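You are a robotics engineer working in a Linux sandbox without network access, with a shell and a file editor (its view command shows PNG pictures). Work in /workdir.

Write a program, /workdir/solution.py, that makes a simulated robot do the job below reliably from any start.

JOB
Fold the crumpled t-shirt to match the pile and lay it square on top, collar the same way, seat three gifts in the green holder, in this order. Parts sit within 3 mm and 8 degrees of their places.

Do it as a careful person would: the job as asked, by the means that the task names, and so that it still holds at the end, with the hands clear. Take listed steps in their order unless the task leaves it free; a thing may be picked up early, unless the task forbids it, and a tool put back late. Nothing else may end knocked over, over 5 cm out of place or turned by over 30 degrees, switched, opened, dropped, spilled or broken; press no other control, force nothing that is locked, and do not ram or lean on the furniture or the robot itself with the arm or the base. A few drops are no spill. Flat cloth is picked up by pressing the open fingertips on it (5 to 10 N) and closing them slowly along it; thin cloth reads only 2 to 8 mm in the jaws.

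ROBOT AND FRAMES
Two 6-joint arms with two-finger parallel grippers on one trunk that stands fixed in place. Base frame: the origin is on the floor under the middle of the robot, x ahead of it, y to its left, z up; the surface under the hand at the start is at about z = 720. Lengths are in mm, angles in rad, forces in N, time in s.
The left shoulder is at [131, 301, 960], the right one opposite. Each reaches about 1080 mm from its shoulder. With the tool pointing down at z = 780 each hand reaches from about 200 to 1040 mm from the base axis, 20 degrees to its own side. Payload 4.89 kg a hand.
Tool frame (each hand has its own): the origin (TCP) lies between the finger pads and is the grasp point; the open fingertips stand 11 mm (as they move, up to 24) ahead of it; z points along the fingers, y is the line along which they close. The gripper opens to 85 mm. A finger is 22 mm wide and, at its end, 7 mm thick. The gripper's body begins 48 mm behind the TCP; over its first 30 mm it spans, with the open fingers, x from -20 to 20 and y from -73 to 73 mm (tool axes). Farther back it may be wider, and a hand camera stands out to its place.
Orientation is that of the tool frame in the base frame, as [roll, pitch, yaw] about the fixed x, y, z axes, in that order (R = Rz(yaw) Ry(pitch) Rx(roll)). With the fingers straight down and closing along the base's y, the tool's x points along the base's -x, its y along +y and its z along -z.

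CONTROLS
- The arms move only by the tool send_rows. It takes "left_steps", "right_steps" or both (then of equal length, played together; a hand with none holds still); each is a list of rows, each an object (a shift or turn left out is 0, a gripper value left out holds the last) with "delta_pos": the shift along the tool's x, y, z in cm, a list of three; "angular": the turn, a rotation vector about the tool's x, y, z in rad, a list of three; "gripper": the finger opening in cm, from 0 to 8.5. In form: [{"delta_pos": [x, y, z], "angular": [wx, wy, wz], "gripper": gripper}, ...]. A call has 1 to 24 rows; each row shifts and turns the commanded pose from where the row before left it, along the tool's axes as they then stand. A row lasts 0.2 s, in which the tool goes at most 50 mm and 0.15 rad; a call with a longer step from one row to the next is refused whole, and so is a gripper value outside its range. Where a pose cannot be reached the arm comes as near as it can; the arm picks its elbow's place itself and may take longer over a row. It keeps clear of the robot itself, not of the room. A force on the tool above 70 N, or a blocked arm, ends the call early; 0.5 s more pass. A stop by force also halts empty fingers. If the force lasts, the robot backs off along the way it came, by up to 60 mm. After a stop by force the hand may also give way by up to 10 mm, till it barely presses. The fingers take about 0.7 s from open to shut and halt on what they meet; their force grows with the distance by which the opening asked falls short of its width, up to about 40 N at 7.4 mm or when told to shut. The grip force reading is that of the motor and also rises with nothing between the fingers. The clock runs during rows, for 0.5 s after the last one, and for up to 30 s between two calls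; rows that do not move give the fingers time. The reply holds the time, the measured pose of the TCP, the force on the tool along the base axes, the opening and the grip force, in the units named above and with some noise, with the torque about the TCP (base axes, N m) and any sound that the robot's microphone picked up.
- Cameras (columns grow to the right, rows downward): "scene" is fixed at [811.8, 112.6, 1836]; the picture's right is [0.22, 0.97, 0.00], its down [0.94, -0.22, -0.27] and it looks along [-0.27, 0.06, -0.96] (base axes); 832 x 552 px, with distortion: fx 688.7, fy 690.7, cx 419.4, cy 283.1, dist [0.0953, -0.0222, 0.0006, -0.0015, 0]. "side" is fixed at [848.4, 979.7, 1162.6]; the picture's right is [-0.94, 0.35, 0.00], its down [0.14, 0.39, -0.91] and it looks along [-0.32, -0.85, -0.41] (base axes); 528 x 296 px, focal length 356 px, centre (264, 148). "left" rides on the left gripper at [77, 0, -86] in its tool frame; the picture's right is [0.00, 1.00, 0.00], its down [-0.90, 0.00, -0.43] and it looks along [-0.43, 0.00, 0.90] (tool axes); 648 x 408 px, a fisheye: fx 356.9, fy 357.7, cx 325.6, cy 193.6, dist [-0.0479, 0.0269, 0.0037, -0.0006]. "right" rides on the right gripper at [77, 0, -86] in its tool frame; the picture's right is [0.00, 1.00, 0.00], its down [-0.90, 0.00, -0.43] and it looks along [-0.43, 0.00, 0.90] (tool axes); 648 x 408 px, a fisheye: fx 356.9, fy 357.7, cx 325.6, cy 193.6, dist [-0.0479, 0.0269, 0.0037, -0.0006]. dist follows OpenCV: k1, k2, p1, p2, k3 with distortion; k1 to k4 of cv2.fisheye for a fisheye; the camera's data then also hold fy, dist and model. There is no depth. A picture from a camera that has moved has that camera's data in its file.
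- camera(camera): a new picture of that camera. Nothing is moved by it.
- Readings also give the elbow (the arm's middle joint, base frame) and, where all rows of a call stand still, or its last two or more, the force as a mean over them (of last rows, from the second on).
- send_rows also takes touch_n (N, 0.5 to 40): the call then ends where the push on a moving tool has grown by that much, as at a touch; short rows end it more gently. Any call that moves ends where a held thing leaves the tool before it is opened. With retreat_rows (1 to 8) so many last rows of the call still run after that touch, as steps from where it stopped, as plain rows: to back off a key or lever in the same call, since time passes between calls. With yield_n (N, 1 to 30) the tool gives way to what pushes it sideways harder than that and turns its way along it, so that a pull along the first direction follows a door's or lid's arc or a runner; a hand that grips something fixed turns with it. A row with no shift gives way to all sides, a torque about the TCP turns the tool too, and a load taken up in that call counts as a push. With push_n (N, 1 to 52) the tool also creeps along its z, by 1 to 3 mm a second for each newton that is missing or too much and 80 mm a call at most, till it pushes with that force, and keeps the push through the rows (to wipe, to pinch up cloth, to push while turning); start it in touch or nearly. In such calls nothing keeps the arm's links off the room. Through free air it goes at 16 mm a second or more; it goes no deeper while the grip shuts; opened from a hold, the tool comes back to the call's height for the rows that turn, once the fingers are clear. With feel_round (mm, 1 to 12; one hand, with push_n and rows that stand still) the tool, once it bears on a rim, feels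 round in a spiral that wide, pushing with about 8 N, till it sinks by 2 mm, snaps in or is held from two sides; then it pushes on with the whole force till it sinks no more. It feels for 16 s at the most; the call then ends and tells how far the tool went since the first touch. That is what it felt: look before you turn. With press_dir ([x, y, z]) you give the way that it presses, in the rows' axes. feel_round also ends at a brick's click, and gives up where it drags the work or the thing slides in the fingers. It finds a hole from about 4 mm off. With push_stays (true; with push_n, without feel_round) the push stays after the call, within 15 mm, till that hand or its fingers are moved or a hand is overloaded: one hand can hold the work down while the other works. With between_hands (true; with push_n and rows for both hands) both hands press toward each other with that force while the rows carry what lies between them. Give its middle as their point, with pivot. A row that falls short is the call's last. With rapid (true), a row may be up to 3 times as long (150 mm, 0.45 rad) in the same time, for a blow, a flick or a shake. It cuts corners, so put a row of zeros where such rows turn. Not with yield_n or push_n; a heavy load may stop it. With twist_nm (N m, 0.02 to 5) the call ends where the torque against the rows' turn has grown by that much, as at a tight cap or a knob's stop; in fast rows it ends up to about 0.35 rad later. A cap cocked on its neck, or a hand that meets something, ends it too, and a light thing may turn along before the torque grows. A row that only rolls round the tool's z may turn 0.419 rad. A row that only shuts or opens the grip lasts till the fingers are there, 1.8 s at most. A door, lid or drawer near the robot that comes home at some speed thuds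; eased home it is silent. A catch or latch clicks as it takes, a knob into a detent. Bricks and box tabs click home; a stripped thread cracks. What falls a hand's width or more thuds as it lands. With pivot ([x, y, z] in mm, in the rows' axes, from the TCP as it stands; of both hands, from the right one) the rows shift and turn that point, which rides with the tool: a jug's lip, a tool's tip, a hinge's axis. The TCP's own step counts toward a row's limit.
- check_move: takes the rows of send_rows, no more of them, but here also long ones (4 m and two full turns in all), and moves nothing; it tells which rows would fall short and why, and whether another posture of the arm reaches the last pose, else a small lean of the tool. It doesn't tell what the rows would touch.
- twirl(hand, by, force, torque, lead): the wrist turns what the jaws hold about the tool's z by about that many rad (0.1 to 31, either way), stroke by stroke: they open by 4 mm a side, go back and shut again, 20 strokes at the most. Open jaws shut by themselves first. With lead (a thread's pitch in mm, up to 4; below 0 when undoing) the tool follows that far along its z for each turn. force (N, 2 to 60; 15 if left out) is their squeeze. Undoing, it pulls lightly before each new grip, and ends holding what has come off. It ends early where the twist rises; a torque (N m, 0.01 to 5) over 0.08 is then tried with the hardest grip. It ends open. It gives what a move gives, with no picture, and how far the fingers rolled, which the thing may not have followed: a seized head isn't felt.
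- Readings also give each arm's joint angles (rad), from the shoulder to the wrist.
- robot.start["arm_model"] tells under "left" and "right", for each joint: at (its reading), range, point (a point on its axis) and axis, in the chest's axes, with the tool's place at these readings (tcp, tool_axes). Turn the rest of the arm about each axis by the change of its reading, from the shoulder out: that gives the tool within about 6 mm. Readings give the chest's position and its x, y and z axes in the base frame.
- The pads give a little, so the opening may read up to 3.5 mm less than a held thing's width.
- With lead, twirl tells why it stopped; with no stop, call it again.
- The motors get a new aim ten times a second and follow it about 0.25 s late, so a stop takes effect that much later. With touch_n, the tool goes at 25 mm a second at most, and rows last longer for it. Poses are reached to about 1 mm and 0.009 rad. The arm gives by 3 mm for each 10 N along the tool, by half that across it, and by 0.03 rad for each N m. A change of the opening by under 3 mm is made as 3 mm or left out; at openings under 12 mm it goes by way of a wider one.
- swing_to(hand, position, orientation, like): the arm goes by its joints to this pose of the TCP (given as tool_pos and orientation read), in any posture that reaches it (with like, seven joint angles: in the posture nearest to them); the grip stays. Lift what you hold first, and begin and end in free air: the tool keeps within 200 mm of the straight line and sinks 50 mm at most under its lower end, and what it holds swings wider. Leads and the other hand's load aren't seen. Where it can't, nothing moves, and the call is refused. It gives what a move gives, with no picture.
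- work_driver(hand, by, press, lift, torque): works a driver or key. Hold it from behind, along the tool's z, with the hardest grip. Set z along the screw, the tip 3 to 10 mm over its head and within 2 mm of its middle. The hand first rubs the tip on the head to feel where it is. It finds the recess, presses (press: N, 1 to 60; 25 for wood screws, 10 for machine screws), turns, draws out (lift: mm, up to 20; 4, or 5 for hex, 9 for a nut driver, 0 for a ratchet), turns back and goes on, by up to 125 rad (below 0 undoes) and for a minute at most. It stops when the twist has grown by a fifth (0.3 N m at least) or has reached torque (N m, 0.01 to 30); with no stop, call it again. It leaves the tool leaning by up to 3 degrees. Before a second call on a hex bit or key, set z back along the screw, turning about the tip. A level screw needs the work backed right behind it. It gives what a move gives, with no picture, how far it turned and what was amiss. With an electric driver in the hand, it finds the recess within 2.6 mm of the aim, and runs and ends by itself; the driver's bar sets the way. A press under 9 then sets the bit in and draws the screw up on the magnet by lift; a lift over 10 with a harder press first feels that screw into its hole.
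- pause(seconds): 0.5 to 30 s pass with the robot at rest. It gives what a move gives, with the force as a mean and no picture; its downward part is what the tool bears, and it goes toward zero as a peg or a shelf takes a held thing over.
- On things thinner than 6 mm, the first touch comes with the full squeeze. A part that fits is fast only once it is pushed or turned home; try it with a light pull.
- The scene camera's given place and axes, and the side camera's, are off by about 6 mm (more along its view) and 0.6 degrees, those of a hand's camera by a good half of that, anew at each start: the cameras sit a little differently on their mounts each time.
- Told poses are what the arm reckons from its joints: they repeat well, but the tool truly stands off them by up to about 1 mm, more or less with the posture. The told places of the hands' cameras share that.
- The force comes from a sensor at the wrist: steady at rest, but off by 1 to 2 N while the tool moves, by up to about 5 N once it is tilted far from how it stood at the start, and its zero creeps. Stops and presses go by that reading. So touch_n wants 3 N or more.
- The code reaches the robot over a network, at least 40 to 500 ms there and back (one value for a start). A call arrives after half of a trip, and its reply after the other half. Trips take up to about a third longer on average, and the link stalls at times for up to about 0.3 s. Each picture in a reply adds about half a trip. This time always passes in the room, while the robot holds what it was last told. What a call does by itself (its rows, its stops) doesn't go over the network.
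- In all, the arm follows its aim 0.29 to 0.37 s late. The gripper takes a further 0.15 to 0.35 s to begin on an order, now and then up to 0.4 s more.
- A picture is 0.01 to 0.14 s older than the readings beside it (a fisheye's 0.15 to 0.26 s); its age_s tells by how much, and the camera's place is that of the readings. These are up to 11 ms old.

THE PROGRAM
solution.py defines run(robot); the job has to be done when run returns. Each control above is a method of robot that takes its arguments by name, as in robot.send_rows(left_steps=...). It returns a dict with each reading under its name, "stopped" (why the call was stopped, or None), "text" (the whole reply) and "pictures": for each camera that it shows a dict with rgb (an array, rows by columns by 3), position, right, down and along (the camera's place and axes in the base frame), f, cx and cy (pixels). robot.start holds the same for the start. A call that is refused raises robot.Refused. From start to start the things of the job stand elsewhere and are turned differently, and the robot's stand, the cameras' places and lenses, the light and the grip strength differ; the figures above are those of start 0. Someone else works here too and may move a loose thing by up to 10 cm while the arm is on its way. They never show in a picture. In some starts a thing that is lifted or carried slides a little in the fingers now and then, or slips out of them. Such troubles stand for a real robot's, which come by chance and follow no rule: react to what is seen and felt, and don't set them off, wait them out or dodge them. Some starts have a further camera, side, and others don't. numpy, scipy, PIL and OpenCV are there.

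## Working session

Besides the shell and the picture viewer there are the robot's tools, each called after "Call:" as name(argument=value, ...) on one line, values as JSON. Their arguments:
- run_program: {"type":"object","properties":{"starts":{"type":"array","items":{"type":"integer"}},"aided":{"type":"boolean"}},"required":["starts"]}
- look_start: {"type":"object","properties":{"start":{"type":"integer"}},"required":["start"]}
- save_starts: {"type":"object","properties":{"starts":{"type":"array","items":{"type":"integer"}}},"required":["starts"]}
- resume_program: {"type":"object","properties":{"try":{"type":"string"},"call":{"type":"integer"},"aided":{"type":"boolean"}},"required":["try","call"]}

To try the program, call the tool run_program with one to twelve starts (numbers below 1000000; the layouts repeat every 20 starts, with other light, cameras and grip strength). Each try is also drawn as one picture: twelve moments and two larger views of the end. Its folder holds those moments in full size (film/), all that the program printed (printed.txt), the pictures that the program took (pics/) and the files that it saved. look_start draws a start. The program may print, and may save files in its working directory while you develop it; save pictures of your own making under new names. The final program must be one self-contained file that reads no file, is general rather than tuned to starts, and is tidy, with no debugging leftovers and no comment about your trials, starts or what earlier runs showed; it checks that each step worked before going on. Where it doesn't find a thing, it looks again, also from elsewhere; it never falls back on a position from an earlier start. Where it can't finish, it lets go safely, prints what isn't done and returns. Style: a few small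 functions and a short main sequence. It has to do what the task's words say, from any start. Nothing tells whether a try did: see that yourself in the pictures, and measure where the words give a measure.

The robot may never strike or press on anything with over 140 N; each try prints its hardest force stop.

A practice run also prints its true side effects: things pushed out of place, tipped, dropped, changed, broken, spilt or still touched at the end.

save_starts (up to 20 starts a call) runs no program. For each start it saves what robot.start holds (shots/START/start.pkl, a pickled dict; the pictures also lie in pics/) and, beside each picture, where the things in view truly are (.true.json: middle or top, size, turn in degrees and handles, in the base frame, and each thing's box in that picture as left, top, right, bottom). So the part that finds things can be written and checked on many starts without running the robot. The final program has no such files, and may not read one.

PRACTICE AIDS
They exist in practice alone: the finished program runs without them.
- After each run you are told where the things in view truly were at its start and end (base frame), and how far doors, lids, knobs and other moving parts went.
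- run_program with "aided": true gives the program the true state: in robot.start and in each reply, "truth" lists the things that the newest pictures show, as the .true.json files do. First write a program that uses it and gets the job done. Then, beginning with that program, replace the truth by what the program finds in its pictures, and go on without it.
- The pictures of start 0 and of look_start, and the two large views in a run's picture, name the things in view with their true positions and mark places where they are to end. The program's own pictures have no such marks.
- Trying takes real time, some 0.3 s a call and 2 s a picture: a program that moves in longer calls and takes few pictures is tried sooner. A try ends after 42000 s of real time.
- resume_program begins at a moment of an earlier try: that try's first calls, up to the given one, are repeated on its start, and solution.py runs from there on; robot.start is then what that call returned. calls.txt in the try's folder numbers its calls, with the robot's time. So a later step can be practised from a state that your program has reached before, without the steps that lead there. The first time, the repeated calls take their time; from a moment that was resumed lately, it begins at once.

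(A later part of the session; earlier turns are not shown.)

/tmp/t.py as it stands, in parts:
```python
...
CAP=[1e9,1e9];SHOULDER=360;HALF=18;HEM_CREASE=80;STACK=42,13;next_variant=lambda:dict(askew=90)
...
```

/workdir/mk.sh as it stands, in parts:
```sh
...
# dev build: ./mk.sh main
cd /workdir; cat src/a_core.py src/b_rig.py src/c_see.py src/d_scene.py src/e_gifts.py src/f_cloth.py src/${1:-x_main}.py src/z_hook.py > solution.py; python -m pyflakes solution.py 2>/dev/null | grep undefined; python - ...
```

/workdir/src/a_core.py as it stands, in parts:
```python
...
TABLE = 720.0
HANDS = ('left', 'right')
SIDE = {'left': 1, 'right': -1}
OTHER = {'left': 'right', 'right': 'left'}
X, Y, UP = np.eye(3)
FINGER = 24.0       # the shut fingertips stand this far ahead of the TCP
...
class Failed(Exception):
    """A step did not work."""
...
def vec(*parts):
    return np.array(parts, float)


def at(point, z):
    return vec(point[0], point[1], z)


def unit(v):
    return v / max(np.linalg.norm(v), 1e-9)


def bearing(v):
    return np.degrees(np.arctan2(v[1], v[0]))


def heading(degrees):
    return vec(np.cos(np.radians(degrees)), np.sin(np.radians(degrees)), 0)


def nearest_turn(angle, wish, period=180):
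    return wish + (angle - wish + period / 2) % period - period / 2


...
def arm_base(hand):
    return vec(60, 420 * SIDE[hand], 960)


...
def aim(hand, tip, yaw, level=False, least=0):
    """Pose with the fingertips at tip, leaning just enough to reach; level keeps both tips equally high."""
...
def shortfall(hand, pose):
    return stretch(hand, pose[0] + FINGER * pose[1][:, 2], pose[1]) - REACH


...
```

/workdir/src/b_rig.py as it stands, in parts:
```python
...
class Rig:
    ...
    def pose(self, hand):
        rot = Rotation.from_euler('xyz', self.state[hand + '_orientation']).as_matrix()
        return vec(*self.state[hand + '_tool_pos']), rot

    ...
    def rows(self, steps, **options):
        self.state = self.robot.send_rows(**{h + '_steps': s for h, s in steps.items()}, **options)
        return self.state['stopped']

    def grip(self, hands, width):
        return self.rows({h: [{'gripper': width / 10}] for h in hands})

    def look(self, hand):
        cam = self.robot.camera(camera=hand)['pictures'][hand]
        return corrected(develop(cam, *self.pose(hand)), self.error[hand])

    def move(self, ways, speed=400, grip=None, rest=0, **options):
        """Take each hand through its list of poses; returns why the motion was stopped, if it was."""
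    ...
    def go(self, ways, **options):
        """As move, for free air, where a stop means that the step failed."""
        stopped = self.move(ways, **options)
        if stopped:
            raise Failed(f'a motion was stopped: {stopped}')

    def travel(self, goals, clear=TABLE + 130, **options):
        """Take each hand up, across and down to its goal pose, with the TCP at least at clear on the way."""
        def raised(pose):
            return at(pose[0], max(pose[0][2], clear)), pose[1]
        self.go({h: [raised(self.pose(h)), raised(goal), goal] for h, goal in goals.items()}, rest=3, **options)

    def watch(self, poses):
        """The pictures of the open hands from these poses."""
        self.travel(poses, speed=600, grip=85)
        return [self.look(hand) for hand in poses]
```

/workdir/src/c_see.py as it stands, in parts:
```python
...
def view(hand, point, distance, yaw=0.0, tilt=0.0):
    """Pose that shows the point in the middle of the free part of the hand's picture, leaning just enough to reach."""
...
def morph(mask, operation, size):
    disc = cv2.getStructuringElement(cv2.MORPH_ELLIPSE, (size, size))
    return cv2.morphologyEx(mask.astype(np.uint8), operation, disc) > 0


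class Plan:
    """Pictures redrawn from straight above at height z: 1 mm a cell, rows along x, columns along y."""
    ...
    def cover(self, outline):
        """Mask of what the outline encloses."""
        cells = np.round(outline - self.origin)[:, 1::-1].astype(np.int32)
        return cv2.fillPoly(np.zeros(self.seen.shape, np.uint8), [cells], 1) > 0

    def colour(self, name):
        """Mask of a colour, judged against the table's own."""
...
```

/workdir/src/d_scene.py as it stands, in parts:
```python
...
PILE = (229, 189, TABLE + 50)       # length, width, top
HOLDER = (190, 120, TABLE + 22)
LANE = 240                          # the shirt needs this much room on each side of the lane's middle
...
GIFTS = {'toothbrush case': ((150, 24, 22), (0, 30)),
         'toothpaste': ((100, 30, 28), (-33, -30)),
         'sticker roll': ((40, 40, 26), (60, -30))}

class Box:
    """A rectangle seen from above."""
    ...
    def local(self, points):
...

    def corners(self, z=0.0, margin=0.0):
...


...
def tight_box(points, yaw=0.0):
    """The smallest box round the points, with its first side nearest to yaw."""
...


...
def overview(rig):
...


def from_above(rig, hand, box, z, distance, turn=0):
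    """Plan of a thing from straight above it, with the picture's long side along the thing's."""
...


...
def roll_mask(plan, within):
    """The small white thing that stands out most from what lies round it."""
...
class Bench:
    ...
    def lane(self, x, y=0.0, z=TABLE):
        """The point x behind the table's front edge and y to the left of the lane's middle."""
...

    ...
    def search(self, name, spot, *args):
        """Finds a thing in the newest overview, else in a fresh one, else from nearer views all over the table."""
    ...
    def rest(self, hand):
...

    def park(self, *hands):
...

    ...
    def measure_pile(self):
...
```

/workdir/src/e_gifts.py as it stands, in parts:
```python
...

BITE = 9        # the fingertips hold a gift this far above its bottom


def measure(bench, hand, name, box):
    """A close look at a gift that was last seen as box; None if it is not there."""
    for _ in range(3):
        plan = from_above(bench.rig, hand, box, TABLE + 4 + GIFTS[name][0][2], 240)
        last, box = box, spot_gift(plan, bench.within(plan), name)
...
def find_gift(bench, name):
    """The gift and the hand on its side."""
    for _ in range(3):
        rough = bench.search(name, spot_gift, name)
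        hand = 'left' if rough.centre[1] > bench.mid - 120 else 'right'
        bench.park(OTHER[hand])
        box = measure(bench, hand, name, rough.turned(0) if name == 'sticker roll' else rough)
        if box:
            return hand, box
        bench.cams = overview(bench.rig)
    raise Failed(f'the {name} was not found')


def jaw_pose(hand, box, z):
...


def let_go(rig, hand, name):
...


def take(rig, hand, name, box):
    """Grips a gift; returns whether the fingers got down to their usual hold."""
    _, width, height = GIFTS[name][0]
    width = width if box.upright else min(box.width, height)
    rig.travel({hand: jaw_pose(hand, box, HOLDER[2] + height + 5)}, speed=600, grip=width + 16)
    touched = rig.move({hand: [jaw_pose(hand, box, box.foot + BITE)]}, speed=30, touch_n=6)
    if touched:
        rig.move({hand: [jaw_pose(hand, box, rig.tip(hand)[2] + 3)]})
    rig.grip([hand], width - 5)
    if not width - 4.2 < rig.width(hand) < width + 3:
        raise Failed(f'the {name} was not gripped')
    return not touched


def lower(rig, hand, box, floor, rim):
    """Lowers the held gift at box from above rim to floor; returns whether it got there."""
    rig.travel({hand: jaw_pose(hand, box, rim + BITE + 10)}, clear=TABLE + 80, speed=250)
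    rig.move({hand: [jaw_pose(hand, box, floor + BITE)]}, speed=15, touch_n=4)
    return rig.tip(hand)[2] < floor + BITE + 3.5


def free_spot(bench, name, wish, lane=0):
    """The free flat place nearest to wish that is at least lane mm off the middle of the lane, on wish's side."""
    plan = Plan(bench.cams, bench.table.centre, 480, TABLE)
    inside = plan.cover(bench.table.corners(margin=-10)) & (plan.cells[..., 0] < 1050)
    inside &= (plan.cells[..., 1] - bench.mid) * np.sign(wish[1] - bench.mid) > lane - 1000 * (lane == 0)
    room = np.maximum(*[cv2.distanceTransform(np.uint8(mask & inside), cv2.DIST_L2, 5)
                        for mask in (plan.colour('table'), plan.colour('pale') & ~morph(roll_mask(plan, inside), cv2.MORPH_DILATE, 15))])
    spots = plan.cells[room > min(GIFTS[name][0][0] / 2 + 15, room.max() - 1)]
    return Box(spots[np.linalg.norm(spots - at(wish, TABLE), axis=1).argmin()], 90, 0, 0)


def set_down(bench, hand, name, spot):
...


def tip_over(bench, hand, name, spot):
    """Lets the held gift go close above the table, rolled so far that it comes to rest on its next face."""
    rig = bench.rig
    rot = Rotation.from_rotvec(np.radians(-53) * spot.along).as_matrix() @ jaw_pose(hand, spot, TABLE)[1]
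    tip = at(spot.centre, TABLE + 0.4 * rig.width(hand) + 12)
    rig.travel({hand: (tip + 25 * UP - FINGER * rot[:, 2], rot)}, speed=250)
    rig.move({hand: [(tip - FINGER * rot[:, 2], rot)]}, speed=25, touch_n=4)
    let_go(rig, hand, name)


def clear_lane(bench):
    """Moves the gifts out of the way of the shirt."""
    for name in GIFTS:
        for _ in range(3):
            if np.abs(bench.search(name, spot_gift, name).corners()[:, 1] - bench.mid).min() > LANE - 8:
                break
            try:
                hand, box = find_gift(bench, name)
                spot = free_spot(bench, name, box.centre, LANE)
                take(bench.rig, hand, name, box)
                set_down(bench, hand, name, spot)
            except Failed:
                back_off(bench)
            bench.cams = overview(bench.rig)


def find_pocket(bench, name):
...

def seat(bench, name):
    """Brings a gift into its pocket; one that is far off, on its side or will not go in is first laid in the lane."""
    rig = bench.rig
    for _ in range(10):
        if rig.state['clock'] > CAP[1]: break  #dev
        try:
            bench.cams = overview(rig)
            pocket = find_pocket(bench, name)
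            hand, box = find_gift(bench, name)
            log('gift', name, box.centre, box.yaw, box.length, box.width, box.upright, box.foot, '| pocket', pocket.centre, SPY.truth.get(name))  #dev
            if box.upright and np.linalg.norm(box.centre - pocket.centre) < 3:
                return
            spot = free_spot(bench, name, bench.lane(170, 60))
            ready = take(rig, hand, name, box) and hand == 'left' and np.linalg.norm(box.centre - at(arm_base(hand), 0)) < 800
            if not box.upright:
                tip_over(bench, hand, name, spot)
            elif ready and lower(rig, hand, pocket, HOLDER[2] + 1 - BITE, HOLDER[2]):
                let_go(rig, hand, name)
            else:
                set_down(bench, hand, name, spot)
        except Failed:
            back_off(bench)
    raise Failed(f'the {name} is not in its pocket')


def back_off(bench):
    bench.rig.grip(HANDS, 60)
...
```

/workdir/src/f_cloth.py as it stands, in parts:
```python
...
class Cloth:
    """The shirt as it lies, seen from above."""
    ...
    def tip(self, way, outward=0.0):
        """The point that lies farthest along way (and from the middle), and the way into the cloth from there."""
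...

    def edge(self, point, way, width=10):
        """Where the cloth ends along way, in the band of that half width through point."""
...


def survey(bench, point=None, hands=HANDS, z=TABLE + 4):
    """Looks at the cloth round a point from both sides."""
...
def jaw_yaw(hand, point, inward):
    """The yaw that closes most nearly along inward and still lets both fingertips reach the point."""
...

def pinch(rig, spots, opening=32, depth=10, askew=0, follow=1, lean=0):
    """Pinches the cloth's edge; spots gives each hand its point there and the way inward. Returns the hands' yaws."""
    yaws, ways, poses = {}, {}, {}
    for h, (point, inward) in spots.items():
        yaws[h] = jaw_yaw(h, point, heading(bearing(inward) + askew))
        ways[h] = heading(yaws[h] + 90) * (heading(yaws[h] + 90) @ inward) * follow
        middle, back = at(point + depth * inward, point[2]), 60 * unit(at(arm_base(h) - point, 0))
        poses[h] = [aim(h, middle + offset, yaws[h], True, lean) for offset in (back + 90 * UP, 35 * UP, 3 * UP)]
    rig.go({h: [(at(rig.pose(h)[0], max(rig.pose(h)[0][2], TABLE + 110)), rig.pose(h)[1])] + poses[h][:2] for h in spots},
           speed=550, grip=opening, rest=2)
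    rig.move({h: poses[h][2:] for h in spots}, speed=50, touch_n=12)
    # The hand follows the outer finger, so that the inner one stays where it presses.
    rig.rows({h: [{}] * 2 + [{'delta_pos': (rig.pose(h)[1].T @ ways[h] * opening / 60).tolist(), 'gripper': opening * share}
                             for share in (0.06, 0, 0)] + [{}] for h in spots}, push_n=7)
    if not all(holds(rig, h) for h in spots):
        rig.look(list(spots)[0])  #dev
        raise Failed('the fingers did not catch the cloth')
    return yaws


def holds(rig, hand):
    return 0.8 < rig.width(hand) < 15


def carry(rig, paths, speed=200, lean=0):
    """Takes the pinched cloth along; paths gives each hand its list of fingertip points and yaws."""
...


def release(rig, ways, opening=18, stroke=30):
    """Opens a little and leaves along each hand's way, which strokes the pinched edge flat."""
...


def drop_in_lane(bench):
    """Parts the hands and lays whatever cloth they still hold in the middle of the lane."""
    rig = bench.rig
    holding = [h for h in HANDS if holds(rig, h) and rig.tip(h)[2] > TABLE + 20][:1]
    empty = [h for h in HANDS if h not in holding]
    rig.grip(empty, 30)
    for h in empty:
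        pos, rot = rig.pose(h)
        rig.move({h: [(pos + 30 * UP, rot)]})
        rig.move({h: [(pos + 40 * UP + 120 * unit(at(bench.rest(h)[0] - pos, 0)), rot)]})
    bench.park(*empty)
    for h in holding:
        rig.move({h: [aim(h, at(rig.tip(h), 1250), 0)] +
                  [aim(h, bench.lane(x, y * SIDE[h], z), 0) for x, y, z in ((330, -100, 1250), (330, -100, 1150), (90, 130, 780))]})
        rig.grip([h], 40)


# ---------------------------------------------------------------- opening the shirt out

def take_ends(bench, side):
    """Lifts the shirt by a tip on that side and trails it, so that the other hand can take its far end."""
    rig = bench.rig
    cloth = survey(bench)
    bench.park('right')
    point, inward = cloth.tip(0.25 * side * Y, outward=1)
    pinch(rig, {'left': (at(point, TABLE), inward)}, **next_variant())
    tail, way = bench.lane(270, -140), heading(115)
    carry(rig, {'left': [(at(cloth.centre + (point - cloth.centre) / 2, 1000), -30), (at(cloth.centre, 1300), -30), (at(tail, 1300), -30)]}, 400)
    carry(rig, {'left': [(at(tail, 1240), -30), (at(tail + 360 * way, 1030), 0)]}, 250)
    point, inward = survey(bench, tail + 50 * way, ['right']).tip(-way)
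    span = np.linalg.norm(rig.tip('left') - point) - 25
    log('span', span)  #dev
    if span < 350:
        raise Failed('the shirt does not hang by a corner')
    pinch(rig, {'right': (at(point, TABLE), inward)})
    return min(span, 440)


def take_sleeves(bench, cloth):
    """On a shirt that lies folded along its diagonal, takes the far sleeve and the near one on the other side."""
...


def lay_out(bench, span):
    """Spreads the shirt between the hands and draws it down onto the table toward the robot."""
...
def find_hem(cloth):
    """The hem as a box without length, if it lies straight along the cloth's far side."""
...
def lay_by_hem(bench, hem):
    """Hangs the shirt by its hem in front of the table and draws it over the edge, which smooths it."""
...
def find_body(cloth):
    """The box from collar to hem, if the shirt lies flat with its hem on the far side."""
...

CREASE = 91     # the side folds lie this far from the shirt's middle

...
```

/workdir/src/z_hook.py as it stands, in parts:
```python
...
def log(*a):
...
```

View /workdir/view/a.png

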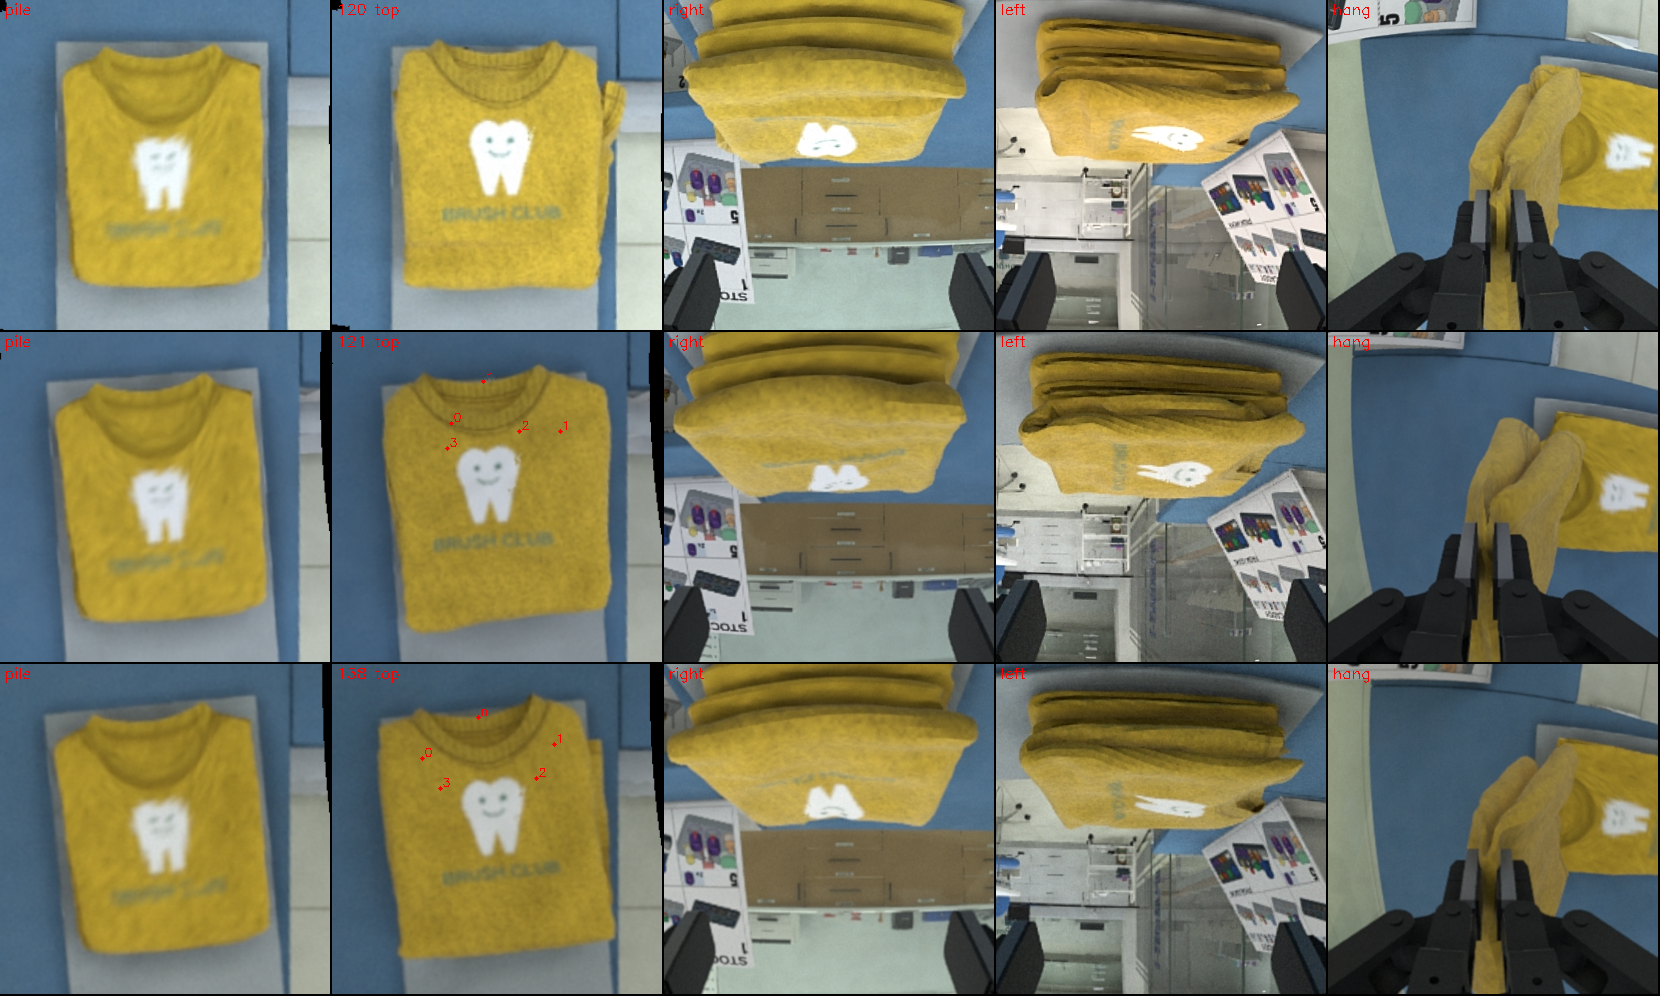

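```bash
cd /workdir; cat > /tmp/p.py <<'E'
import glob,re,collections
out=collections.defaultdict(list)
for f in sorted(glob.glob('runs/01[01]_*/log.txt')):
    L=[l for l in open(f) if l.startswith('#') and 'CAM' not in l]
    for i,l in enumerate(L[:-1]):
        if '/pinch ' in l and '/pinch ' not in L[i+1]:
            step=l.split()[1].split('/'); step=[s for s in step if s not in('shirt_job','open_out','fold','pinch')][-1]
            c0=float(re.search(r' c([\d.]+)',L[i-1])[1]); c1=float(re.search(r' c([\d.]+)',l)[1])
            for h,w,g in re.findall(r'([LR])\[[^]]*\] F\[[^]]*\] w([\d.]+) g(-?\d+)',l):
                m=re.search(h+r'\[[^]]*\] F\[[^]]*\] w([\d.]+)',L[i+1])
                if float(w)>0.1: out[step].append(f"{w}/{g}"+('!' if m and 'carry' in L[i+1] and float(m[1])<1 else '')+('s' if c1-c0>5 else ''))
for k,v in out.items(): print(k,len(v),' '.join(sorted(v)))
E
python /tmp/p.py; cat dev/lay.py | head -30; grep -h 'fold_half/survey CAM left\|shirt_job/from_above CAM' runs/011_start{120,121,138}/log.txt | cut -c1-170
```

```text
take_ends 43 1.5/39 1.6/42 1.6/46 1.7/37 1.7/40 1.7/41 1.7/41 2.0/44 2.0/44 2.0/45 2.0/46 2.0/47 2.0/48 2.1/44 2.3/41 2.3/43 2.3/49 2.3/49 2.4/35 2.4/37 2.4/41 2.4/48s 2.4/6!s 2.7/35 2.8/39 2.8/42 2.8/44 2.8/48 2.9/41 3.2/36 3.2/36 3.2/44 3.3/48 3.5/49 3.6/35 3.9/42 31.7/0 4.0/15s 4.1/4s 4.7/12 5.2/18 5.2/7s 8.0/5s
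lay_by_hem 26 2.0/36 2.3/42 2.3/45 2.3/46 2.3/49 2.4/35 2.4/42 2.4/48 2.4/48 2.8/42 2.9/46 2.9/49 3.2/40 3.2/44 3.3/48 3.5/16 3.5/4 3.8/8 3.9/13 4.1/9 4.3/42 4.3/43 4.3/6 4.4/35 4.4/4 4.8/7
fold_side 39 1.5/0! 1.5/48 2.0/49 2.1/44 2.1/7 2.3/34 2.3/45 2.3/48 2.3/49 2.3/5 2.4/48 2.4/48 2.7/35 2.7/35 2.8/36 2.8/42 2.8/44 2.9/40 2.9/41 2.9/42 2.9/44 2.9/44 2.9/44 2.9/46 2.9/46 2.9/49 3.1/44 3.1/45 3.2/42 3.2/42 3.2/46 32.5/0 32.5/0 4.0/42 4.1/11 4.3/16 4.4/10 4.4/5 4.5/40
fold_half 14 1.6/41 2.0/44 2.4/48 2.8/15 2.9/45 2.9/48 3.1/44 3.2/41 3.2/44 3.2/44 3.2/48 3.5/36 4.0/42 4.9/13
stack 12 5.6/40 5.9/44 5.9/44 5.9/48 6.1/44 6.3/44 6.5/45 6.6/45 6.8/46 7.6/42 7.7/25 8.4/12
take_sleeves 12 1.6/46 2.0/44 2.0/48 2.1/44 2.3/44 2.3/46 2.4/35 2.4/35 2.4/41 2.4/41 2.8/44 2.9/7
import json,glob,numpy as np,re,pickle
def things(i):
    T=[]
    for f in sorted(glob.glob(f'/workdir/shots/{i}/pics/*.true.json')):
        for t in json.load(open(f))['things']:
            if not any(u['name']==t['name'] and u['centre']==t['centre'] for u in T): T.append(t)
    return T
if __name__=='__main__':
  for i in range(20):
    T=things(i); g=lambda n:next((t for t in sorted(T,key=lambda t:-t['centre'][2]) if t['name']==n),None)
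    c=g('yellow t-shirt')['centre']; x0=c[0]-202; yc=c[1]
    def ext(t,l):
        a=np.radians(t['yaw']); return [round(t['centre'][0]-x0),round(t['centre'][1]-yc-abs(np.sin(a))*l/2-abs(np.cos(a))*13)]
    p=g('folded yellow t-shirt'); r=g('sticker roll')
    print(i,x0,yc,'brush',ext(g('toothbrush case'),150),'paste',ext(g('toothpaste'),100),'roll',r and [round(r['centre'][0]-x0),round(r['centre'][1]-yc)],'pile',p and [round(p['centre'][0]-x0),round(p['centre'][1]-yc),p['yaw']+90],p and p['centre'][:2])
PILES={1:(694,-423,5),7:(854,-357,10),8:(826,-340,20),10:(790,-200,5),17:(757,-454,-3),19:(843,-361,11)}
def layout(i):
    T=things(i); g=lambda n:next((t for t in sorted(T,key=lambda t:-t['centre'][2]) if t['name']==n),None)
    c=g('yellow t-shirt')['centre']; p=g('folded yellow t-shirt')
    return c[0]-202,c[1],PILES.get(i) or (*p['centre'][:2],p['yaw']+90),g
#122 shirt_job/fold_half/survey CAM left
#140 shirt_job/from_above CAM right
#96 shirt_job/fold_half/survey CAM left | 471 -47 724 | 468 -82 729 | 521 -57 742 | 521 -26 729 | n 465 -51 722 o0.25 top765
#114 shirt_job/from_above CAM right | 761 -382 778 | 754 -481 779 | 754 -443 774 | 738 -378 788 | n 799 -411 771 o0.29 top803
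#109 shirt_job/fold_half/survey CAM left | 545 129 730 | 563 29 730 | 620 41 735 | 626 125 731 | n 559 83 722 o0.27 top763
#127 shirt_job/from_above CAM right | 891 -215 786 | 904 -335 779 | 873 -319 779 | 864 -232 786 | n 928 -266 771 o0.29 top801
```

```bash
cd /workdir; for s in 011_start121 011_start138 010_start74 010_start107 010_start113; do echo == $s; grep -h 'tuck_in/survey CAM left\|fold_half/survey CAM left\|stack CAM\|shirt_job/from_above CAM' runs/$s/log.txt | cut -c1-170; grep 'stack/carry' runs/$s/log.txt | head -1 | cut -c1-150; done; python dev/lay.py
```

```text
== 011_start121
#87 shirt_job/tuck_in/survey CAM left | 882 -47 739 | 877 -96 734 | 525 -59 754 | 520 -25 732 | n 463 -48 722 o0.51 top759
#96 shirt_job/fold_half/survey CAM left | 471 -47 724 | 468 -82 729 | 521 -57 742 | 521 -26 729 | n 465 -51 722 o0.25 top765
#108 shirt_job/stack CAM right | 796 -383 827 | 798 -474 817 | 791 -432 847 | 803 -378 860 | n 827 -403 810 o0.09 top1027
#114 shirt_job/from_above CAM right | 761 -382 778 | 754 -481 779 | 754 -443 774 | 738 -378 788 | n 799 -411 771 o0.29 top803
#107 shirt_job/stack/carry T3352 c238.6  L[782 -330 1019] F[-1 3 -2] w7.3 g23 R[806 -477 1022] F[0 2 0] w5.5 g48
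== 011_start138
#100 shirt_job/tuck_in/survey CAM left | 979 126 740 | 972 33 739 | 622 36 741 | 625 125 737 | n 557 81 722 o0.54 top751
#109 shirt_job/fold_half/survey CAM left | 545 129 730 | 563 29 730 | 620 41 735 | 626 125 731 | n 559 83 722 o0.27 top763
#121 shirt_job/stack CAM right | 925 -224 813 | 937 -336 820 | 937 -315 867 | 924 -234 874 | n 931 -262 814 o0.09 top1025
#127 shirt_job/from_above CAM right | 891 -215 786 | 904 -335 779 | 873 -319 779 | 864 -232 786 | n 928 -266 771 o0.29 top801
#120 shirt_job/stack/carry T2946 c223.5  L[915 -190 1019] F[1 -2 -0] w5.6 g44 R[942 -339 1024] F[0 1 1] w5.9 g44
== 010_start74
#122 shirt_job/tuck_in/survey CAM left | 914 202 735 | 908 128 732 | 564 170 751 | 581 160 734 | n 501 168 722 o0.51 top767
#131 shirt_job/fold_half/survey CAM left | 531 197 738 | 527 146 732 | 557 171 746 | 575 160 733 | n 496 171 722 o0.27 top769
#148 shirt_job/from_above CAM right | 841 -96 777 | 851 -211 779 | 844 -161 779 | 827 -134 791 | n 913 -152 771 o0.3 top806
#142 shirt_job/stack/carry T2118 c260.9  L[906 -83 1028] F[1 -0 -0] w6.2 g44 R[910 -228 1028] F[-0 1 -0] w5.9 g45
== 010_start107
#86 shirt_job/tuck_in/survey CAM left | 966 48 744 | 954 -63 734 | 635 6 736 | 612 32 737 | n 549 5 722 o0.51 top773
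#95 shirt_job/fold_half/survey CAM left | 588 50 747 | 569 -56 740 | 636 1 737 | 610 29 731 | n 550 4 722 o0.27 top779
#112 shirt_job/from_above CAM right | 888 -276 771 | 910 -453 776 | 911 -350 777 | 890 -299 771 | n 960 -342 771 o0.31 top807
#106 shirt_job/stack/carry T1789 c189.4  L[910 -238 1014] F[3 -6 1] w5.2 g38 R[972 -401 1028] F[-3 6 2] w7.2 g42
== 010_start113
#145 shirt_job/tuck_in/survey CAM left | 980 92 736 | 974 15 738 | 642 19 745 | 639 63 736 | n 561 63 722 o0.5 top770
#154 shirt_job/fold_half/survey CAM left | 566 86 725 | 566 17 727 | 641 22 730 | 639 64 732 | n 562 64 722 o0.27 top761
#171 shirt_job/from_above CAM right | 863 -222 780 | 886 -370 726 | 854 -324 784 | 828 -271 783 | n 897 -254 771 o0.3 top804
#165 shirt_job/stack/carry T2241 c348.0  L[864 -172 1030] F[1 -0 0] w6.5 g46 R[918 -308 1030] F[-0 1 -1] w5.9 g46
0 555.0 106.0 brush [43, 198] paste [168, 345] roll [35, -426] pile [264, -342, 1.0] [819.0, -236.0]
1 455.0 -94.0 brush [39, 263] paste [133, 391] roll [34, -248] pile None None
2 505.0 -45.0 brush [75, 292] paste [8, 242] roll [35, -249] pile [260, -283, 13.0] [765.0, -328.0]
3 505.0 6.0 brush [15, 245] paste [140, 316] roll [98, -359] pile [308, -298, 2.0] [813.0, -292.0]
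4 555.0 6.0 brush [40, 270] paste [129, 323] roll [15, -285] pile [251, -328, 10.0] [806.0, -322.0]
5 455.0 106.0 brush [21, 285] paste [140, 316] roll [147, -300] pile [346, -332, 2.0] [801.0, -226.0]
6 555.0 5.0 brush [51, 436] paste [140, 317] roll [115, -384] pile [292, -263, 18.0] [847.0, -258.0]
7 555.0 -45.0 brush [48, 298] paste [140, 317] roll [80, -242] pile None None
8 555.0 -45.0 brush [18, 262] paste [110, 323] roll [50, -262] pile None None
9 505.0 -45.0 brush [53, 411] paste [163, 360] roll [93, -248] pile [284, -279, 3.0] [789.0, -324.0]
10 505.0 105.0 brush [75, 292] paste [140, 317] roll [45, -425] pile None None
11 555.0 -95.0 brush [7, 314] paste [140, 317] roll [-2, -257] pile [233, -350, 1.0] [788.0, -445.0]
12 555.0 106.0 brush [50, 236] paste [140, 316] roll [34, -254] pile [241, -335, 5.0] [796.0, -229.0]
13 555.0 5.0 brush [28, 269] paste [153, 336] roll [78, -425] pile [246, -286, 20.0] [801.0, -281.0]
14 505.0 105.0 brush [36, 320] paste [140, 317] roll [91, -328] pile [301, -262, -1.0] [806.0, -157.0]
15 555.0 5.0 brush [47, 335] paste [140, 317] roll [53, -432] pile [248, -322, 8.0] [803.0, -317.0]
16 455.0 -95.0 brush [59, 273] paste [141, 347] roll [47, -254] pile [258, -350, 2.0] [713.0, -445.0]
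17 455.0 -95.0 brush [75, 292] paste [140, 317] roll [108, -220] pile None None
18 555.0 55.0 brush [19, 218] paste [140, 317] roll [66, -280] pile [272, -339, 7.0] [827.0, -284.0]
19 555.0 -95.0 brush [41, 323] paste [140, 317] roll [87, -285] pile None None
```

```bash
cd /workdir; cp -r src /tmp/src_011; python - <<'E'
import re
p='src/f_cloth.py'; s=open(p).read()
def sub(name,new,s):
    m=re.search(r'^def '+name+r'\(.*?(?=^\n\n(?:def |class |# ---)|\Z)',s,re.S|re.M); assert m,name
    return s[:m.start()]+new.lstrip('\n')+s[m.end():]
s=sub('pinch','''
def pinch(rig, spots, opening=32, depth=10, askew=0, follow=1, lean=0):
    """Pinches the cloth's edge; spots gives each hand its point there and the way inward. Returns the hands' yaws."""
    yaws = {h: jaw_yaw(h, point, heading(bearing(inward) + askew)) for h, (point, inward) in spots.items()}
    for deeper in (0, 0.4 * opening, 0.8 * opening):
        ways, poses = {}, {}
        for h, (point, inward) in spots.items():
            ways[h] = heading(yaws[h] + 90) * (heading(yaws[h] + 90) @ inward) * follow
            middle, back = point + (depth + deeper) * inward, 60 * unit(at(arm_base(h) - point, 0))
            poses[h] = [aim(h, middle + offset, yaws[h], True, lean) for offset in (back + 90 * UP, 35 * UP, 3 * UP)]
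        rig.go({h: [(at(rig.pose(h)[0], max(rig.pose(h)[0][2], poses[h][0][0][2])), rig.pose(h)[1])] + poses[h][:2] for h in spots},
               speed=550, grip=opening, rest=2)
        rig.move({h: poses[h][2:] for h in spots}, speed=50, touch_n=12)
        # The hand follows the outer finger, so that the inner one stays where it presses.
        rig.rows({h: [{}] * 2 + [{'delta_pos': (rig.pose(h)[1].T @ ways[h] * opening / 60).tolist(), 'gripper': opening * share}
                                 for share in (0.06, 0, 0)] + [{}] for h in spots}, push_n=7)
        spots = {h: spot for h, spot in spots.items() if not holds(rig, h) or rig.state[h + '_grasp_force'] < 2}
        if not spots:
            return yaws
        log('MISS', list(spots))  #dev
        rig.grip(spots, opening)
    raise Failed('the fingers did not catch the cloth')
''',s)
s=sub('drop_in_lane','''
def drop_in_lane(bench):
    """Parts the hands and trails the cloth that they still hold down into the lane; returns the way to its loose end."""
    rig = bench.rig
    holding = [h for h in HANDS if holds(rig, h) and rig.tip(h)[2] > TABLE + 20][:1]
    empty = [h for h in HANDS if h not in holding]
    rig.grip(empty, 30)
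    for h in empty:
        pos, rot = rig.pose(h)
        rig.move({h: [(pos + 30 * UP, rot)]})
        rig.move({h: [(pos + 40 * UP + 120 * unit(at(bench.rest(h)[0] - pos, 0)), rot)]})
    bench.park(*empty)
    for h in holding:
        rig.move({h: [aim(h, at(rig.tip(h), 1280), 0), aim(h, bench.lane(330, -100 * SIDE[h], 1280), 0)]})
        rig.move({h: [aim(h, bench.lane(x, y * SIDE[h], z), 0) for x, y, z in ((330, -100, 1200), (70, 150, 780))]}, speed=250)
        rig.grip([h], 40)
        return X - SIDE[h] * Y
    return -Y
''',s)
s=sub('take_ends','''
def take_ends(bench, side):
    """Lifts the shirt by a tip on that side and trails it, so that the other hand can take its far end."""
    rig = bench.rig
    cloth = survey(bench)
    bench.park('right')
    point, inward = cloth.tip(side, outward=1)
    # A small, slanting bite takes the tip alone and not what lies next to it.
    pinch(rig, {'left': (at(point, TABLE), inward)}, opening=26, depth=5, askew=-47, follow=0)
    tail, way = bench.lane(270, -140), heading(115)
    carry(rig, {'left': [(at(cloth.centre + (point - cloth.centre) / 2, 1000), -30), (at(cloth.centre, 1300), -30), (at(tail, 1300), -30)]}, 400)
    carry(rig, {'left': [(at(tail, 1240), -30), (at(tail + 360 * way, 1030), 0)]}, 250)
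    point, inward = survey(bench, tail + 50 * way, ['right']).tip(-way)
    span = np.linalg.norm(rig.tip('left') - point) - 25
    log('span', span)  #dev
    if span < 350:
        raise Failed('the shirt does not hang by a corner')
    pinch(rig, {'right': (at(point, TABLE), inward)})
    return min(span, 440)
''',s)
s=sub('open_out','''
def open_out(bench, side):
    """Lays the shirt flat on its front, with the collar toward the robot."""
    cloth = lay_out(bench, take_ends(bench, side))
    for _ in range(2):
        if not find_hem(cloth):
            cloth = lay_out(bench, take_sleeves(bench, cloth))
    for _ in range(2):
        hem = find_hem(cloth)
        if not hem or len(cloth.logo) > 1000:
            break
        cloth = lay_by_hem(bench, hem)
        body = find_body(cloth)
        if body and len(cloth.logo) < 1000:
            return cloth, body
    raise Failed('the shirt does not lie flat on its front')
''',s)
i=s.index('CREASE = 91')
s=s[:i]+'''CREASE = 91         # the side folds lie this far from the shirt's middle at the shoulders


def fold(rig, spots, crease, way, height, lean=0):
    """Turns the cloth at spots over, along way, about the line through crease."""
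    yaws = pinch(rig, spots, lean=lean)
    paths = {}
    for h, yaw in yaws.items():
        start, turn = rig.tip(h), 2 * (nearest_turn(bearing(way) + 90, yaw) - yaw)
        half = (crease - start) @ way
        paths[h] = [(at(start + way * half * (1 - np.cos(a)), TABLE + height * a / np.pi + (0.6 * half + 10) * np.sin(a)), yaw + turn * a / np.pi)
                    for a in np.linspace(0, np.pi, 9)[1:]]
    carry(rig, paths, 170, lean)
    release(rig, {h: way for h in spots})


def fold_side(bench, cloth, body, hand):
    """Folds in one side by its corner of the hem and its shoulder; the flap is deeper at the hem, so that it stays shut."""
    out = SIDE[hand] * body.across
    hem, shoulder = body.point(body.length / 2 - 22, 0), body.point(body.length / 2 - 362, 0)
    way = -unit(out + body.along * (CREASE - HEM_CREASE) / 340)
    spots = {hand: (cloth.edge(hem, out), way), OTHER[hand]: (cloth.edge(shoulder, out, 5), way)}
    fold(bench.rig, spots, shoulder + CREASE * out, way, 14, lean=25)


def tuck_in(bench, body):
    """Folds in what still sticks out at the sides."""
    for _ in range(4):
        cloth = survey(bench, at(body.centre, TABLE))
        over = {h: (cloth.tip(SIDE[h] * body.across)[0] - body.centre) @ body.across * SIDE[h] - CREASE for h in HANDS}
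        hand = max(over, key=over.get)
        log('over', {h: round(o) for h, o in over.items()})  #dev
        if over[hand] < 15:
            return cloth
        out = SIDE[hand] * body.across
        fold(bench.rig, {hand: (at(cloth.tip(out)[0], TABLE), -out)}, body.centre + min(CREASE, CREASE + over[hand] - 38) * out, -out, 18)
    raise Failed('the sides did not stay folded')


def fold_half(bench, cloth, body):
    """Folds the hem up to the shoulders."""
    hem = body.point(body.length / 2 - 30, 0)
    inner = {h: cloth.edge(hem, SIDE[h] * body.across) - 20 * SIDE[h] * body.across for h in HANDS}
    spots = {h: (cloth.edge(inner[h], body.along), -body.along) for h in HANDS}
    log('hem hands', np.linalg.norm(inner['left'] - inner['right']))  #dev
    fold(bench.rig, spots, body.point(HALF, 0), -body.along, 24, lean=24)


def find_packet(bench, body):
    """The folded shirt and its box."""
    cloth = survey(bench, body.point(-100, 0, TABLE), z=TABLE + 10)
    box = tight_box(cloth.outline, body.yaw)
    log('packet', box.centre, box.yaw, box.length, box.width, round(len(cloth.cells) / box.length / box.width, 2))  #dev
    if abs(box.length - PILE[0]) > 25 or abs(box.width - PILE[1]) > 25 or len(cloth.cells) < 0.82 * box.length * box.width:
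        raise Failed('the folded shirt does not match the pile')
    fold_end = box.point(box.length / 2 - 30, 0)
    middles = [(cloth.edge(p, box.across) + cloth.edge(p, -box.across)) / 2 for p in (fold_end, box.point(50 - box.length / 2, 0))]
    return cloth, Box(box.centre, bearing(middles[0] - middles[1]), box.length, box.width)


def stack(bench, cloth, packet):
    """Lifts the packet by its fold and draws it down onto the pile from the far end, which brings the collar on top."""
    rig, pile = bench.rig, bench.pile
    fold_end = packet.point(packet.length / 2 - 30, 0)
    inner = {h: cloth.edge(fold_end, SIDE[h] * packet.across) - 19 * SIDE[h] * packet.across for h in HANDS}
    pinch(rig, {h: (cloth.edge(inner[h], packet.along), -packet.along) for h in HANDS}, opening=42, depth=13, lean=18)
    half = np.linalg.norm(rig.tip('left') - rig.tip('right')) / 2
    hang, near = packet.length - 25, 25 - packet.length / 2

    def held(box, u, z, tilt=0.0, curl=0.0):
        """Both hands' places; tilt swings the top of the hanging packet to the left."""
        span = half * np.sinc(curl / 180)
        return {h: (box.point(u + 0.006 * curl * half, hang * np.sin(tilt) + SIDE[h] * span * np.cos(tilt), z - SIDE[h] * span * np.sin(tilt)),
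                    box.yaw - (90 + curl) * SIDE[h]) for h in HANDS}

    def paths(*places):
        return {h: [place[h] for place in places] for h in HANDS}
    for far, tilt in [(near + hang + 6 - min(k, 14), 0.005 * max(k - 6, 0)) for k in range(70)]:
        if shortfall('left', aim('left', *held(pile, far, 980, tilt, CURL)['left'])) < 8:
            break
    log('far', far, 'tilt', np.degrees(tilt), 'hang', hang, 'half', half)  #dev
    carry(rig, paths(held(packet, packet.length / 2 - 80, 830, 0, CURL), held(packet, 50 - packet.length / 2, 950, 0, CURL),
                     held(packet, 50 - packet.length / 2, 1020, 0, CURL), held(pile, far, PILE[2] + hang + 40, tilt, CURL)), 250, 18)
    rig.look('right')  #dev
    carry(rig, paths(held(pile, far, PILE[2] + hang - 8, tilt, CURL), held(pile, near + 45, PILE[2] + 40, tilt / 5),
                     held(pile, near, PILE[2] + 14)), 120, 18)
    release(rig, {h: -pile.along for h in HANDS}, 24, 36)


def lies_neatly(bench):
    """Whether the shirt lies on the pile with its print up and in the middle, and with nothing sticking out."""
    bench.park('left')
    pile, cloth = bench.pile, Cloth(from_above(bench.rig, 'right', bench.pile, PILE[2] + 10, 470))
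    if len(cloth.logo) < 1000:
        return False
    u, v = pile.local(cloth.outline)
    over = max(np.abs(u).max() - pile.length / 2, np.abs(v).max() - pile.width / 2)
    u, v = np.mean(pile.local(cloth.logo), axis=1)
    log('neat: over', over, 'logo', u, v, len(cloth.logo))  #dev
    bench.rig.watch({'right': view('right', at(bench.pile.centre, 780), 300, 0, 55)})  #dev
    return over < 16 and abs(v) < 15 and 8 < u < 50


def take_off(bench):
    """Lifts the shirt off the pile by its collar."""
    pile = bench.pile
    pinch(bench.rig, {'right': (pile.point(pile.length / 2 - 25, 0, PILE[2]), -pile.along)}, follow=0)
    carry(bench.rig, {'right': [(pile.point(0, 0, 1000), 0)]})


def do_shirt(bench):
    """Folds the shirt and stacks it; after a step that failed, it is opened out anew."""
    side = 0.25 * Y
    for _ in range(9):
        if bench.rig.state['clock'] > CAP[0]: break  #dev
        try:
            cloth, body = open_out(bench, side)
            fold_side(bench, cloth, body, 'left')
            fold_side(bench, survey(bench, at(body.centre, TABLE)), body, 'right')
            fold_half(bench, tuck_in(bench, body), body)
            bench.park('left')
            bench.measure_pile()
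            stack(bench, *find_packet(bench, body))
            if lies_neatly(bench):
                return
            if bench.rig.state['clock'] > CAP[0]: break  #dev
            take_off(bench)
        except Failed:
            pass
        side = drop_in_lane(bench)
    raise Failed('the shirt does not lie neatly folded on its pile')
'''
open(p,'w').write(s)

p='src/e_gifts.py'; s=open(p).read()
s=s.replace('''        hand = 'left' if rough.centre[1] > bench.mid - 120 else 'right'
''','''        hand = 'left' if distance('left', rough.centre) < max(EASY, distance('right', rough.centre)) else 'right'
''').replace('''"""The gift and the hand on its side."""''','''"""The gift and the hand that is to take it."""''')
s=s.replace('''BITE = 9        # the fingertips hold a gift this far above its bottom
''','''BITE = 9        # the fingertips hold a gift this far above its bottom
EASY = 885      # this far from its base an arm works with the fingers straight down


def distance(hand, points):
    return np.linalg.norm((points - arm_base(hand))[..., :2], axis=-1)
''')
s=sub('take','''
def take(rig, hand, name, box):
    """Grips a gift, one on its side by its top alone; returns whether the fingers got down to their usual hold."""
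    _, width, height = GIFTS[name][0]
    width, bite = (width, BITE) if box.upright else (height, height - 8)
    rig.travel({hand: jaw_pose(hand, box, HOLDER[2] + height + 5)}, speed=600, grip=width + 16)
    touched = rig.move({hand: [jaw_pose(hand, box, box.foot + bite)]}, speed=30, touch_n=6)
    if touched:
        rig.move({hand: [jaw_pose(hand, box, rig.tip(hand)[2] + 3)]})
    rig.grip([hand], width - 5)
    if not width - 4.2 < rig.width(hand) < width + 4:
        raise Failed(f'the {name} was not gripped')
    return not touched
''',s)
s=sub('lower','''
def lower(rig, hand, box, floor, rim):
    """Lowers the held gift at box from above rim to floor; returns whether it got there."""
    lean = np.hypot(*rig.pose(hand)[1][:2, 2])
    rig.travel({hand: jaw_pose(hand, box, rim + BITE + 10 + 75 * lean)}, clear=TABLE + 82 + 100 * lean, speed=250)
    if 'left the tool' in (rig.move({hand: [jaw_pose(hand, box, floor + BITE)]}, speed=15, touch_n=4) or ''):
        raise Failed('the gift slipped out of the fingers')
    return rig.tip(hand)[2] < floor + BITE + 3.5


def insert(rig, hand, pocket):
    """Lowers the held gift into its pocket, and a little to each side where it meets the rim."""
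    return any(lower(rig, hand, Box(pocket.point(u, v), pocket.yaw, 0, 0), HOLDER[2] + 1 - BITE, HOLDER[2])
               for u, v in ((0, 0), (0, 1.6), (0, -1.6), (1.8, 0), (-1.8, 0)))
''',s)
s=sub('free_spot','''
def free_spot(bench, name, wish, hands, lane=0):
    """The free flat place nearest to wish that these hands reach, with the gift at least lane mm off the lane's middle."""
    length, width, _ = GIFTS[name][0]
    plan = Plan(bench.cams, bench.table.centre, 480, TABLE)
    inside = plan.cover(bench.table.corners(margin=-15)) & (np.abs(plan.cells[..., 1] - bench.mid) >= lane - 8)
    board = plan.colour('pale') & ~morph(roll_mask(plan, inside), cv2.MORPH_DILATE, 15)
    free = np.any([cv2.erode(np.uint8(morph(mask, cv2.MORPH_CLOSE, 5) & inside), np.ones((width + 44, length + 24)))
                   for mask in (plan.colour('table'), board)], axis=0)
    spots = plan.cells[free & np.all([distance(h, plan.cells) < EASY + 30 for h in hands], axis=0)]
    if not len(spots):
        raise Failed(f'there is no room to set down the {name}')
    return Box(spots[np.linalg.norm(spots - at(wish, TABLE), axis=1).argmin()], 90, 0, 0)
''',s)
s=sub('tip_over','''
def tip_over(bench, hand, name, spot):
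    """Stands the held gift on an edge, past its balance, and draws back so that it sinks onto its next face."""
    rig, roll = bench.rig, np.radians(58)
    rot = Rotation.from_rotvec(-roll * spot.along).as_matrix() @ jaw_pose(hand, spot, TABLE)[1]
    pos = at(spot.centre, TABLE + (GIFTS[name][0][2] - 8) * np.cos(roll) + rig.width(hand) / 2 * np.sin(roll)) - FINGER * rot[:, 2]
    rig.travel({hand: (pos + 20 * UP, rot)}, speed=250)
    rig.move({hand: [(pos, rot)]}, speed=25, touch_n=4)
    pos = rig.pose(hand)[0]
    rig.move({hand: [(pos + 2 * UP, rot)]}, grip=rig.width(hand) + 7, rest=3)
    rig.go({hand: [(pos + 35 * spot.across + z * UP, rot) for z in (3, 60)]}, speed=60)
''',s)
s=s.replace("free_spot(bench, name, box.centre, LANE)","free_spot(bench, name, box.centre, [hand], LANE)")
s=sub('seat','''
def seat(bench, name):
    """Brings a gift into its pocket; one that is far off, on its side or will not go in is first laid in the lane."""
    rig, seated = bench.rig, False
    for _ in range(12):
        if rig.state['clock'] > CAP[1]: break  #dev
        try:
            bench.cams = overview(rig)
            pocket = find_pocket(bench, name)
            hand, box = find_gift(bench, name)
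            log('gift', name, box.centre, box.yaw, box.length, box.width, box.upright, box.foot, '| pocket', pocket.centre, SPY.truth.get(name))  #dev
            if seated and box.upright and np.linalg.norm(box.centre - pocket.centre) < 3:
                return
            seated, spot = False, free_spot(bench, name, vec(bench.front + 150, 30), HANDS)
            ready = take(rig, hand, name, box) and hand == 'left' and distance(hand, box.centre) < EASY + 30
            if not box.upright:
                tip_over(bench, hand, name, spot)
            elif ready and insert(rig, hand, pocket):
                let_go(rig, hand, name)
                seated = True
            else:
                set_down(bench, hand, name, spot)
        except Failed:
            back_off(bench)
    raise Failed(f'the {name} is not in its pocket')
''',s)
open(p,'w').write(s)
p='src/d_scene.py'; s=open(p).read()
s=s.replace("(-33, -30)","(-33, -28)").replace("(60, -30)","(60, -28)")
open(p,'w').write(s)
E
cat /tmp/t.py; cat dev/fake.py | head -70
```

```text
exec(open('/workdir/dev/ld.py').read()); mods('a_core','b_rig','c_see','d_scene','e_gifts','f_cloth',G=globals())
import fake,lay
log=lambda *a:a[0]=="far" and print(*[round(x) if isinstance(x,float) else x for x in a],end=" ")
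class FC(Cloth):
    def __init__(s,pts):
        o=np.array(pts,float); lo=np.floor(o.min(0))-5
        m=cv2.fillPoly(np.zeros((900,900),np.uint8),[np.int32((o-lo)[:,1::-1])],1)
        s.cells=np.c_[np.argwhere(m)+lo[:2],np.full(m.sum(),724)]; c=cv2.findContours(m,0,1)[0][0][:,0,::-1]
        s.outline=np.c_[c+lo[:2],np.full(len(c),724)]; s.centre=s.cells.mean(0); s.logo=[]
Rig.look=lambda s,h:None; hide=lambda *a:0; Plan=lambda *a:None
CAP=[1e9,1e9];SHOULDER=360;HALF=18;HEM_CREASE=80;STACK=42,13;next_variant=lambda:dict(askew=90)
for i in range(20):
    x0,yc,p,g=lay.layout(i); r=Rig(fake.Fake(i)); b=Bench.__new__(Bench); b.rig=r; b.front=x0-30; b.pile=Box(p[:2],p[2],229,189); b.holder=Box((x0+265,yc+366),270,190,120)
    b.mid=(b.pile.corners(margin=10)[:, 1].max() + b.holder.corners()[:, 1].min()) / 2
    L=lambda pts:FC([b.lane(*q) for q in pts]); sym=lambda pts:L(pts+[(x,-y) for x,y in pts[::-1]])
    heap=FC([(x0+202+a,yc+c,724) for a,c in ((-55,135),(-20,100),(100,80),(110,-80),(-90,-100),(-90,60))])
    tail=L([(260,-150),(260,50),(100,200),(100,0)]); diag=L([(50,210),(50,-210),(340,-120),(320,0)]); s1=sym([(50,190),(370,157)])
    flat=sym([(8,55),(48,135),(150,195),(180,157),(440,157)]); strip=sym([(8,55),(25,90),(440,90)]); pk_=sym([(8,55),(25,90),(235,90)])
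    seq=iter([heap,tail,diag,s1,flat,flat,strip,pk_,pk_]); Cloth=lambda p:next(seq)
    b.measure_pile=lambda:from_above(r,'right',b.pile,762,420)
    overview(r)
    shirt_job(b); print(i,'front',b.front,'mid',round(b.mid),'yc',yc,'clock',round(r.state['clock']))
"""kinematic stand-in robot: checks rows, reach and the gap between the arms"""
import sys,pickle,copy,inspect,numpy as np
sys.path.insert(0,'/workdir/dev')
from kin import ik,M
import arms
from scipy.spatial.transform import Rotation as Rot
class Fake:
    class Refused(Exception): pass
    def __init__(s,i):
        s.start=pickle.load(open(f'/workdir/shots/{i}/start.pkl','rb')); s.st=copy.deepcopy(s.start); s.i=i
        s.q={h:np.array(s.st[h+'_joint angles']) for h in('left','right')}; s.n=0; s.floor=2
    def rep(s):
        s.n+=1; r=dict(s.st); r['text']=''; r['stopped']=None; return r
    def send_rows(s,rapid=False,**k):
        H=[h for h in('left','right') if k.get(h+'_steps')]; n=len(k[H[0]+'_steps']); assert n<=24
        P={h:[np.array(s.st[h+'_tool_pos']),Rot.from_euler('xyz',s.st[h+'_orientation']).as_matrix()] for h in H}; worst=(0,); close=(99,)
        for j in range(n):
            for h in H:
                r=k[h+'_steps'][j]; p,R=P[h]; d=np.array(r.get('delta_pos',[0,0,0]))*10;w=np.array(r.get('angular',[0,0,0]))
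                assert np.linalg.norm(d)<=50*(3 if rapid else 1) and np.linalg.norm(w)<=.15*(3 if rapid else 1),(d,w)
                P[h]=[p+R@d,R@Rot.from_rotvec(w).as_matrix()]
                s.q[h],e=ik(h,*P[h],s.q[h],25)
                if e>worst[0]: worst=(round(e),h,j,np.round(P[h][0]),np.round(s.q[h],2))
                if 'gripper' in r: s.st[h+'_width']=max(r['gripper']*10,s.floor)
            g=arms.gap(s.q,{h:s.st[h+'_width'] for h in s.q})
            if g<close[0]: close=(round(g),j,n)
        for h in H: s.st[h+'_tool_pos']=P[h][0].tolist();s.st[h+'_orientation']=Rot.from_matrix(P[h][1]).as_euler('xyz').tolist()
        who='/'.join(f.function for f in inspect.stack()[::-1] if 'src' in f.filename and f.function not in('rows','move','go','travel','watch','<lambda>'))
        if worst[0]>2: print(' ',s.i,who,'short',*worst)
        if close[0]<28: print(' ',s.i,who,'gap',*close)
        s.st['clock']+=n*.2+.7
        return s.rep()
    def pause(s,**k): return s.rep()
```

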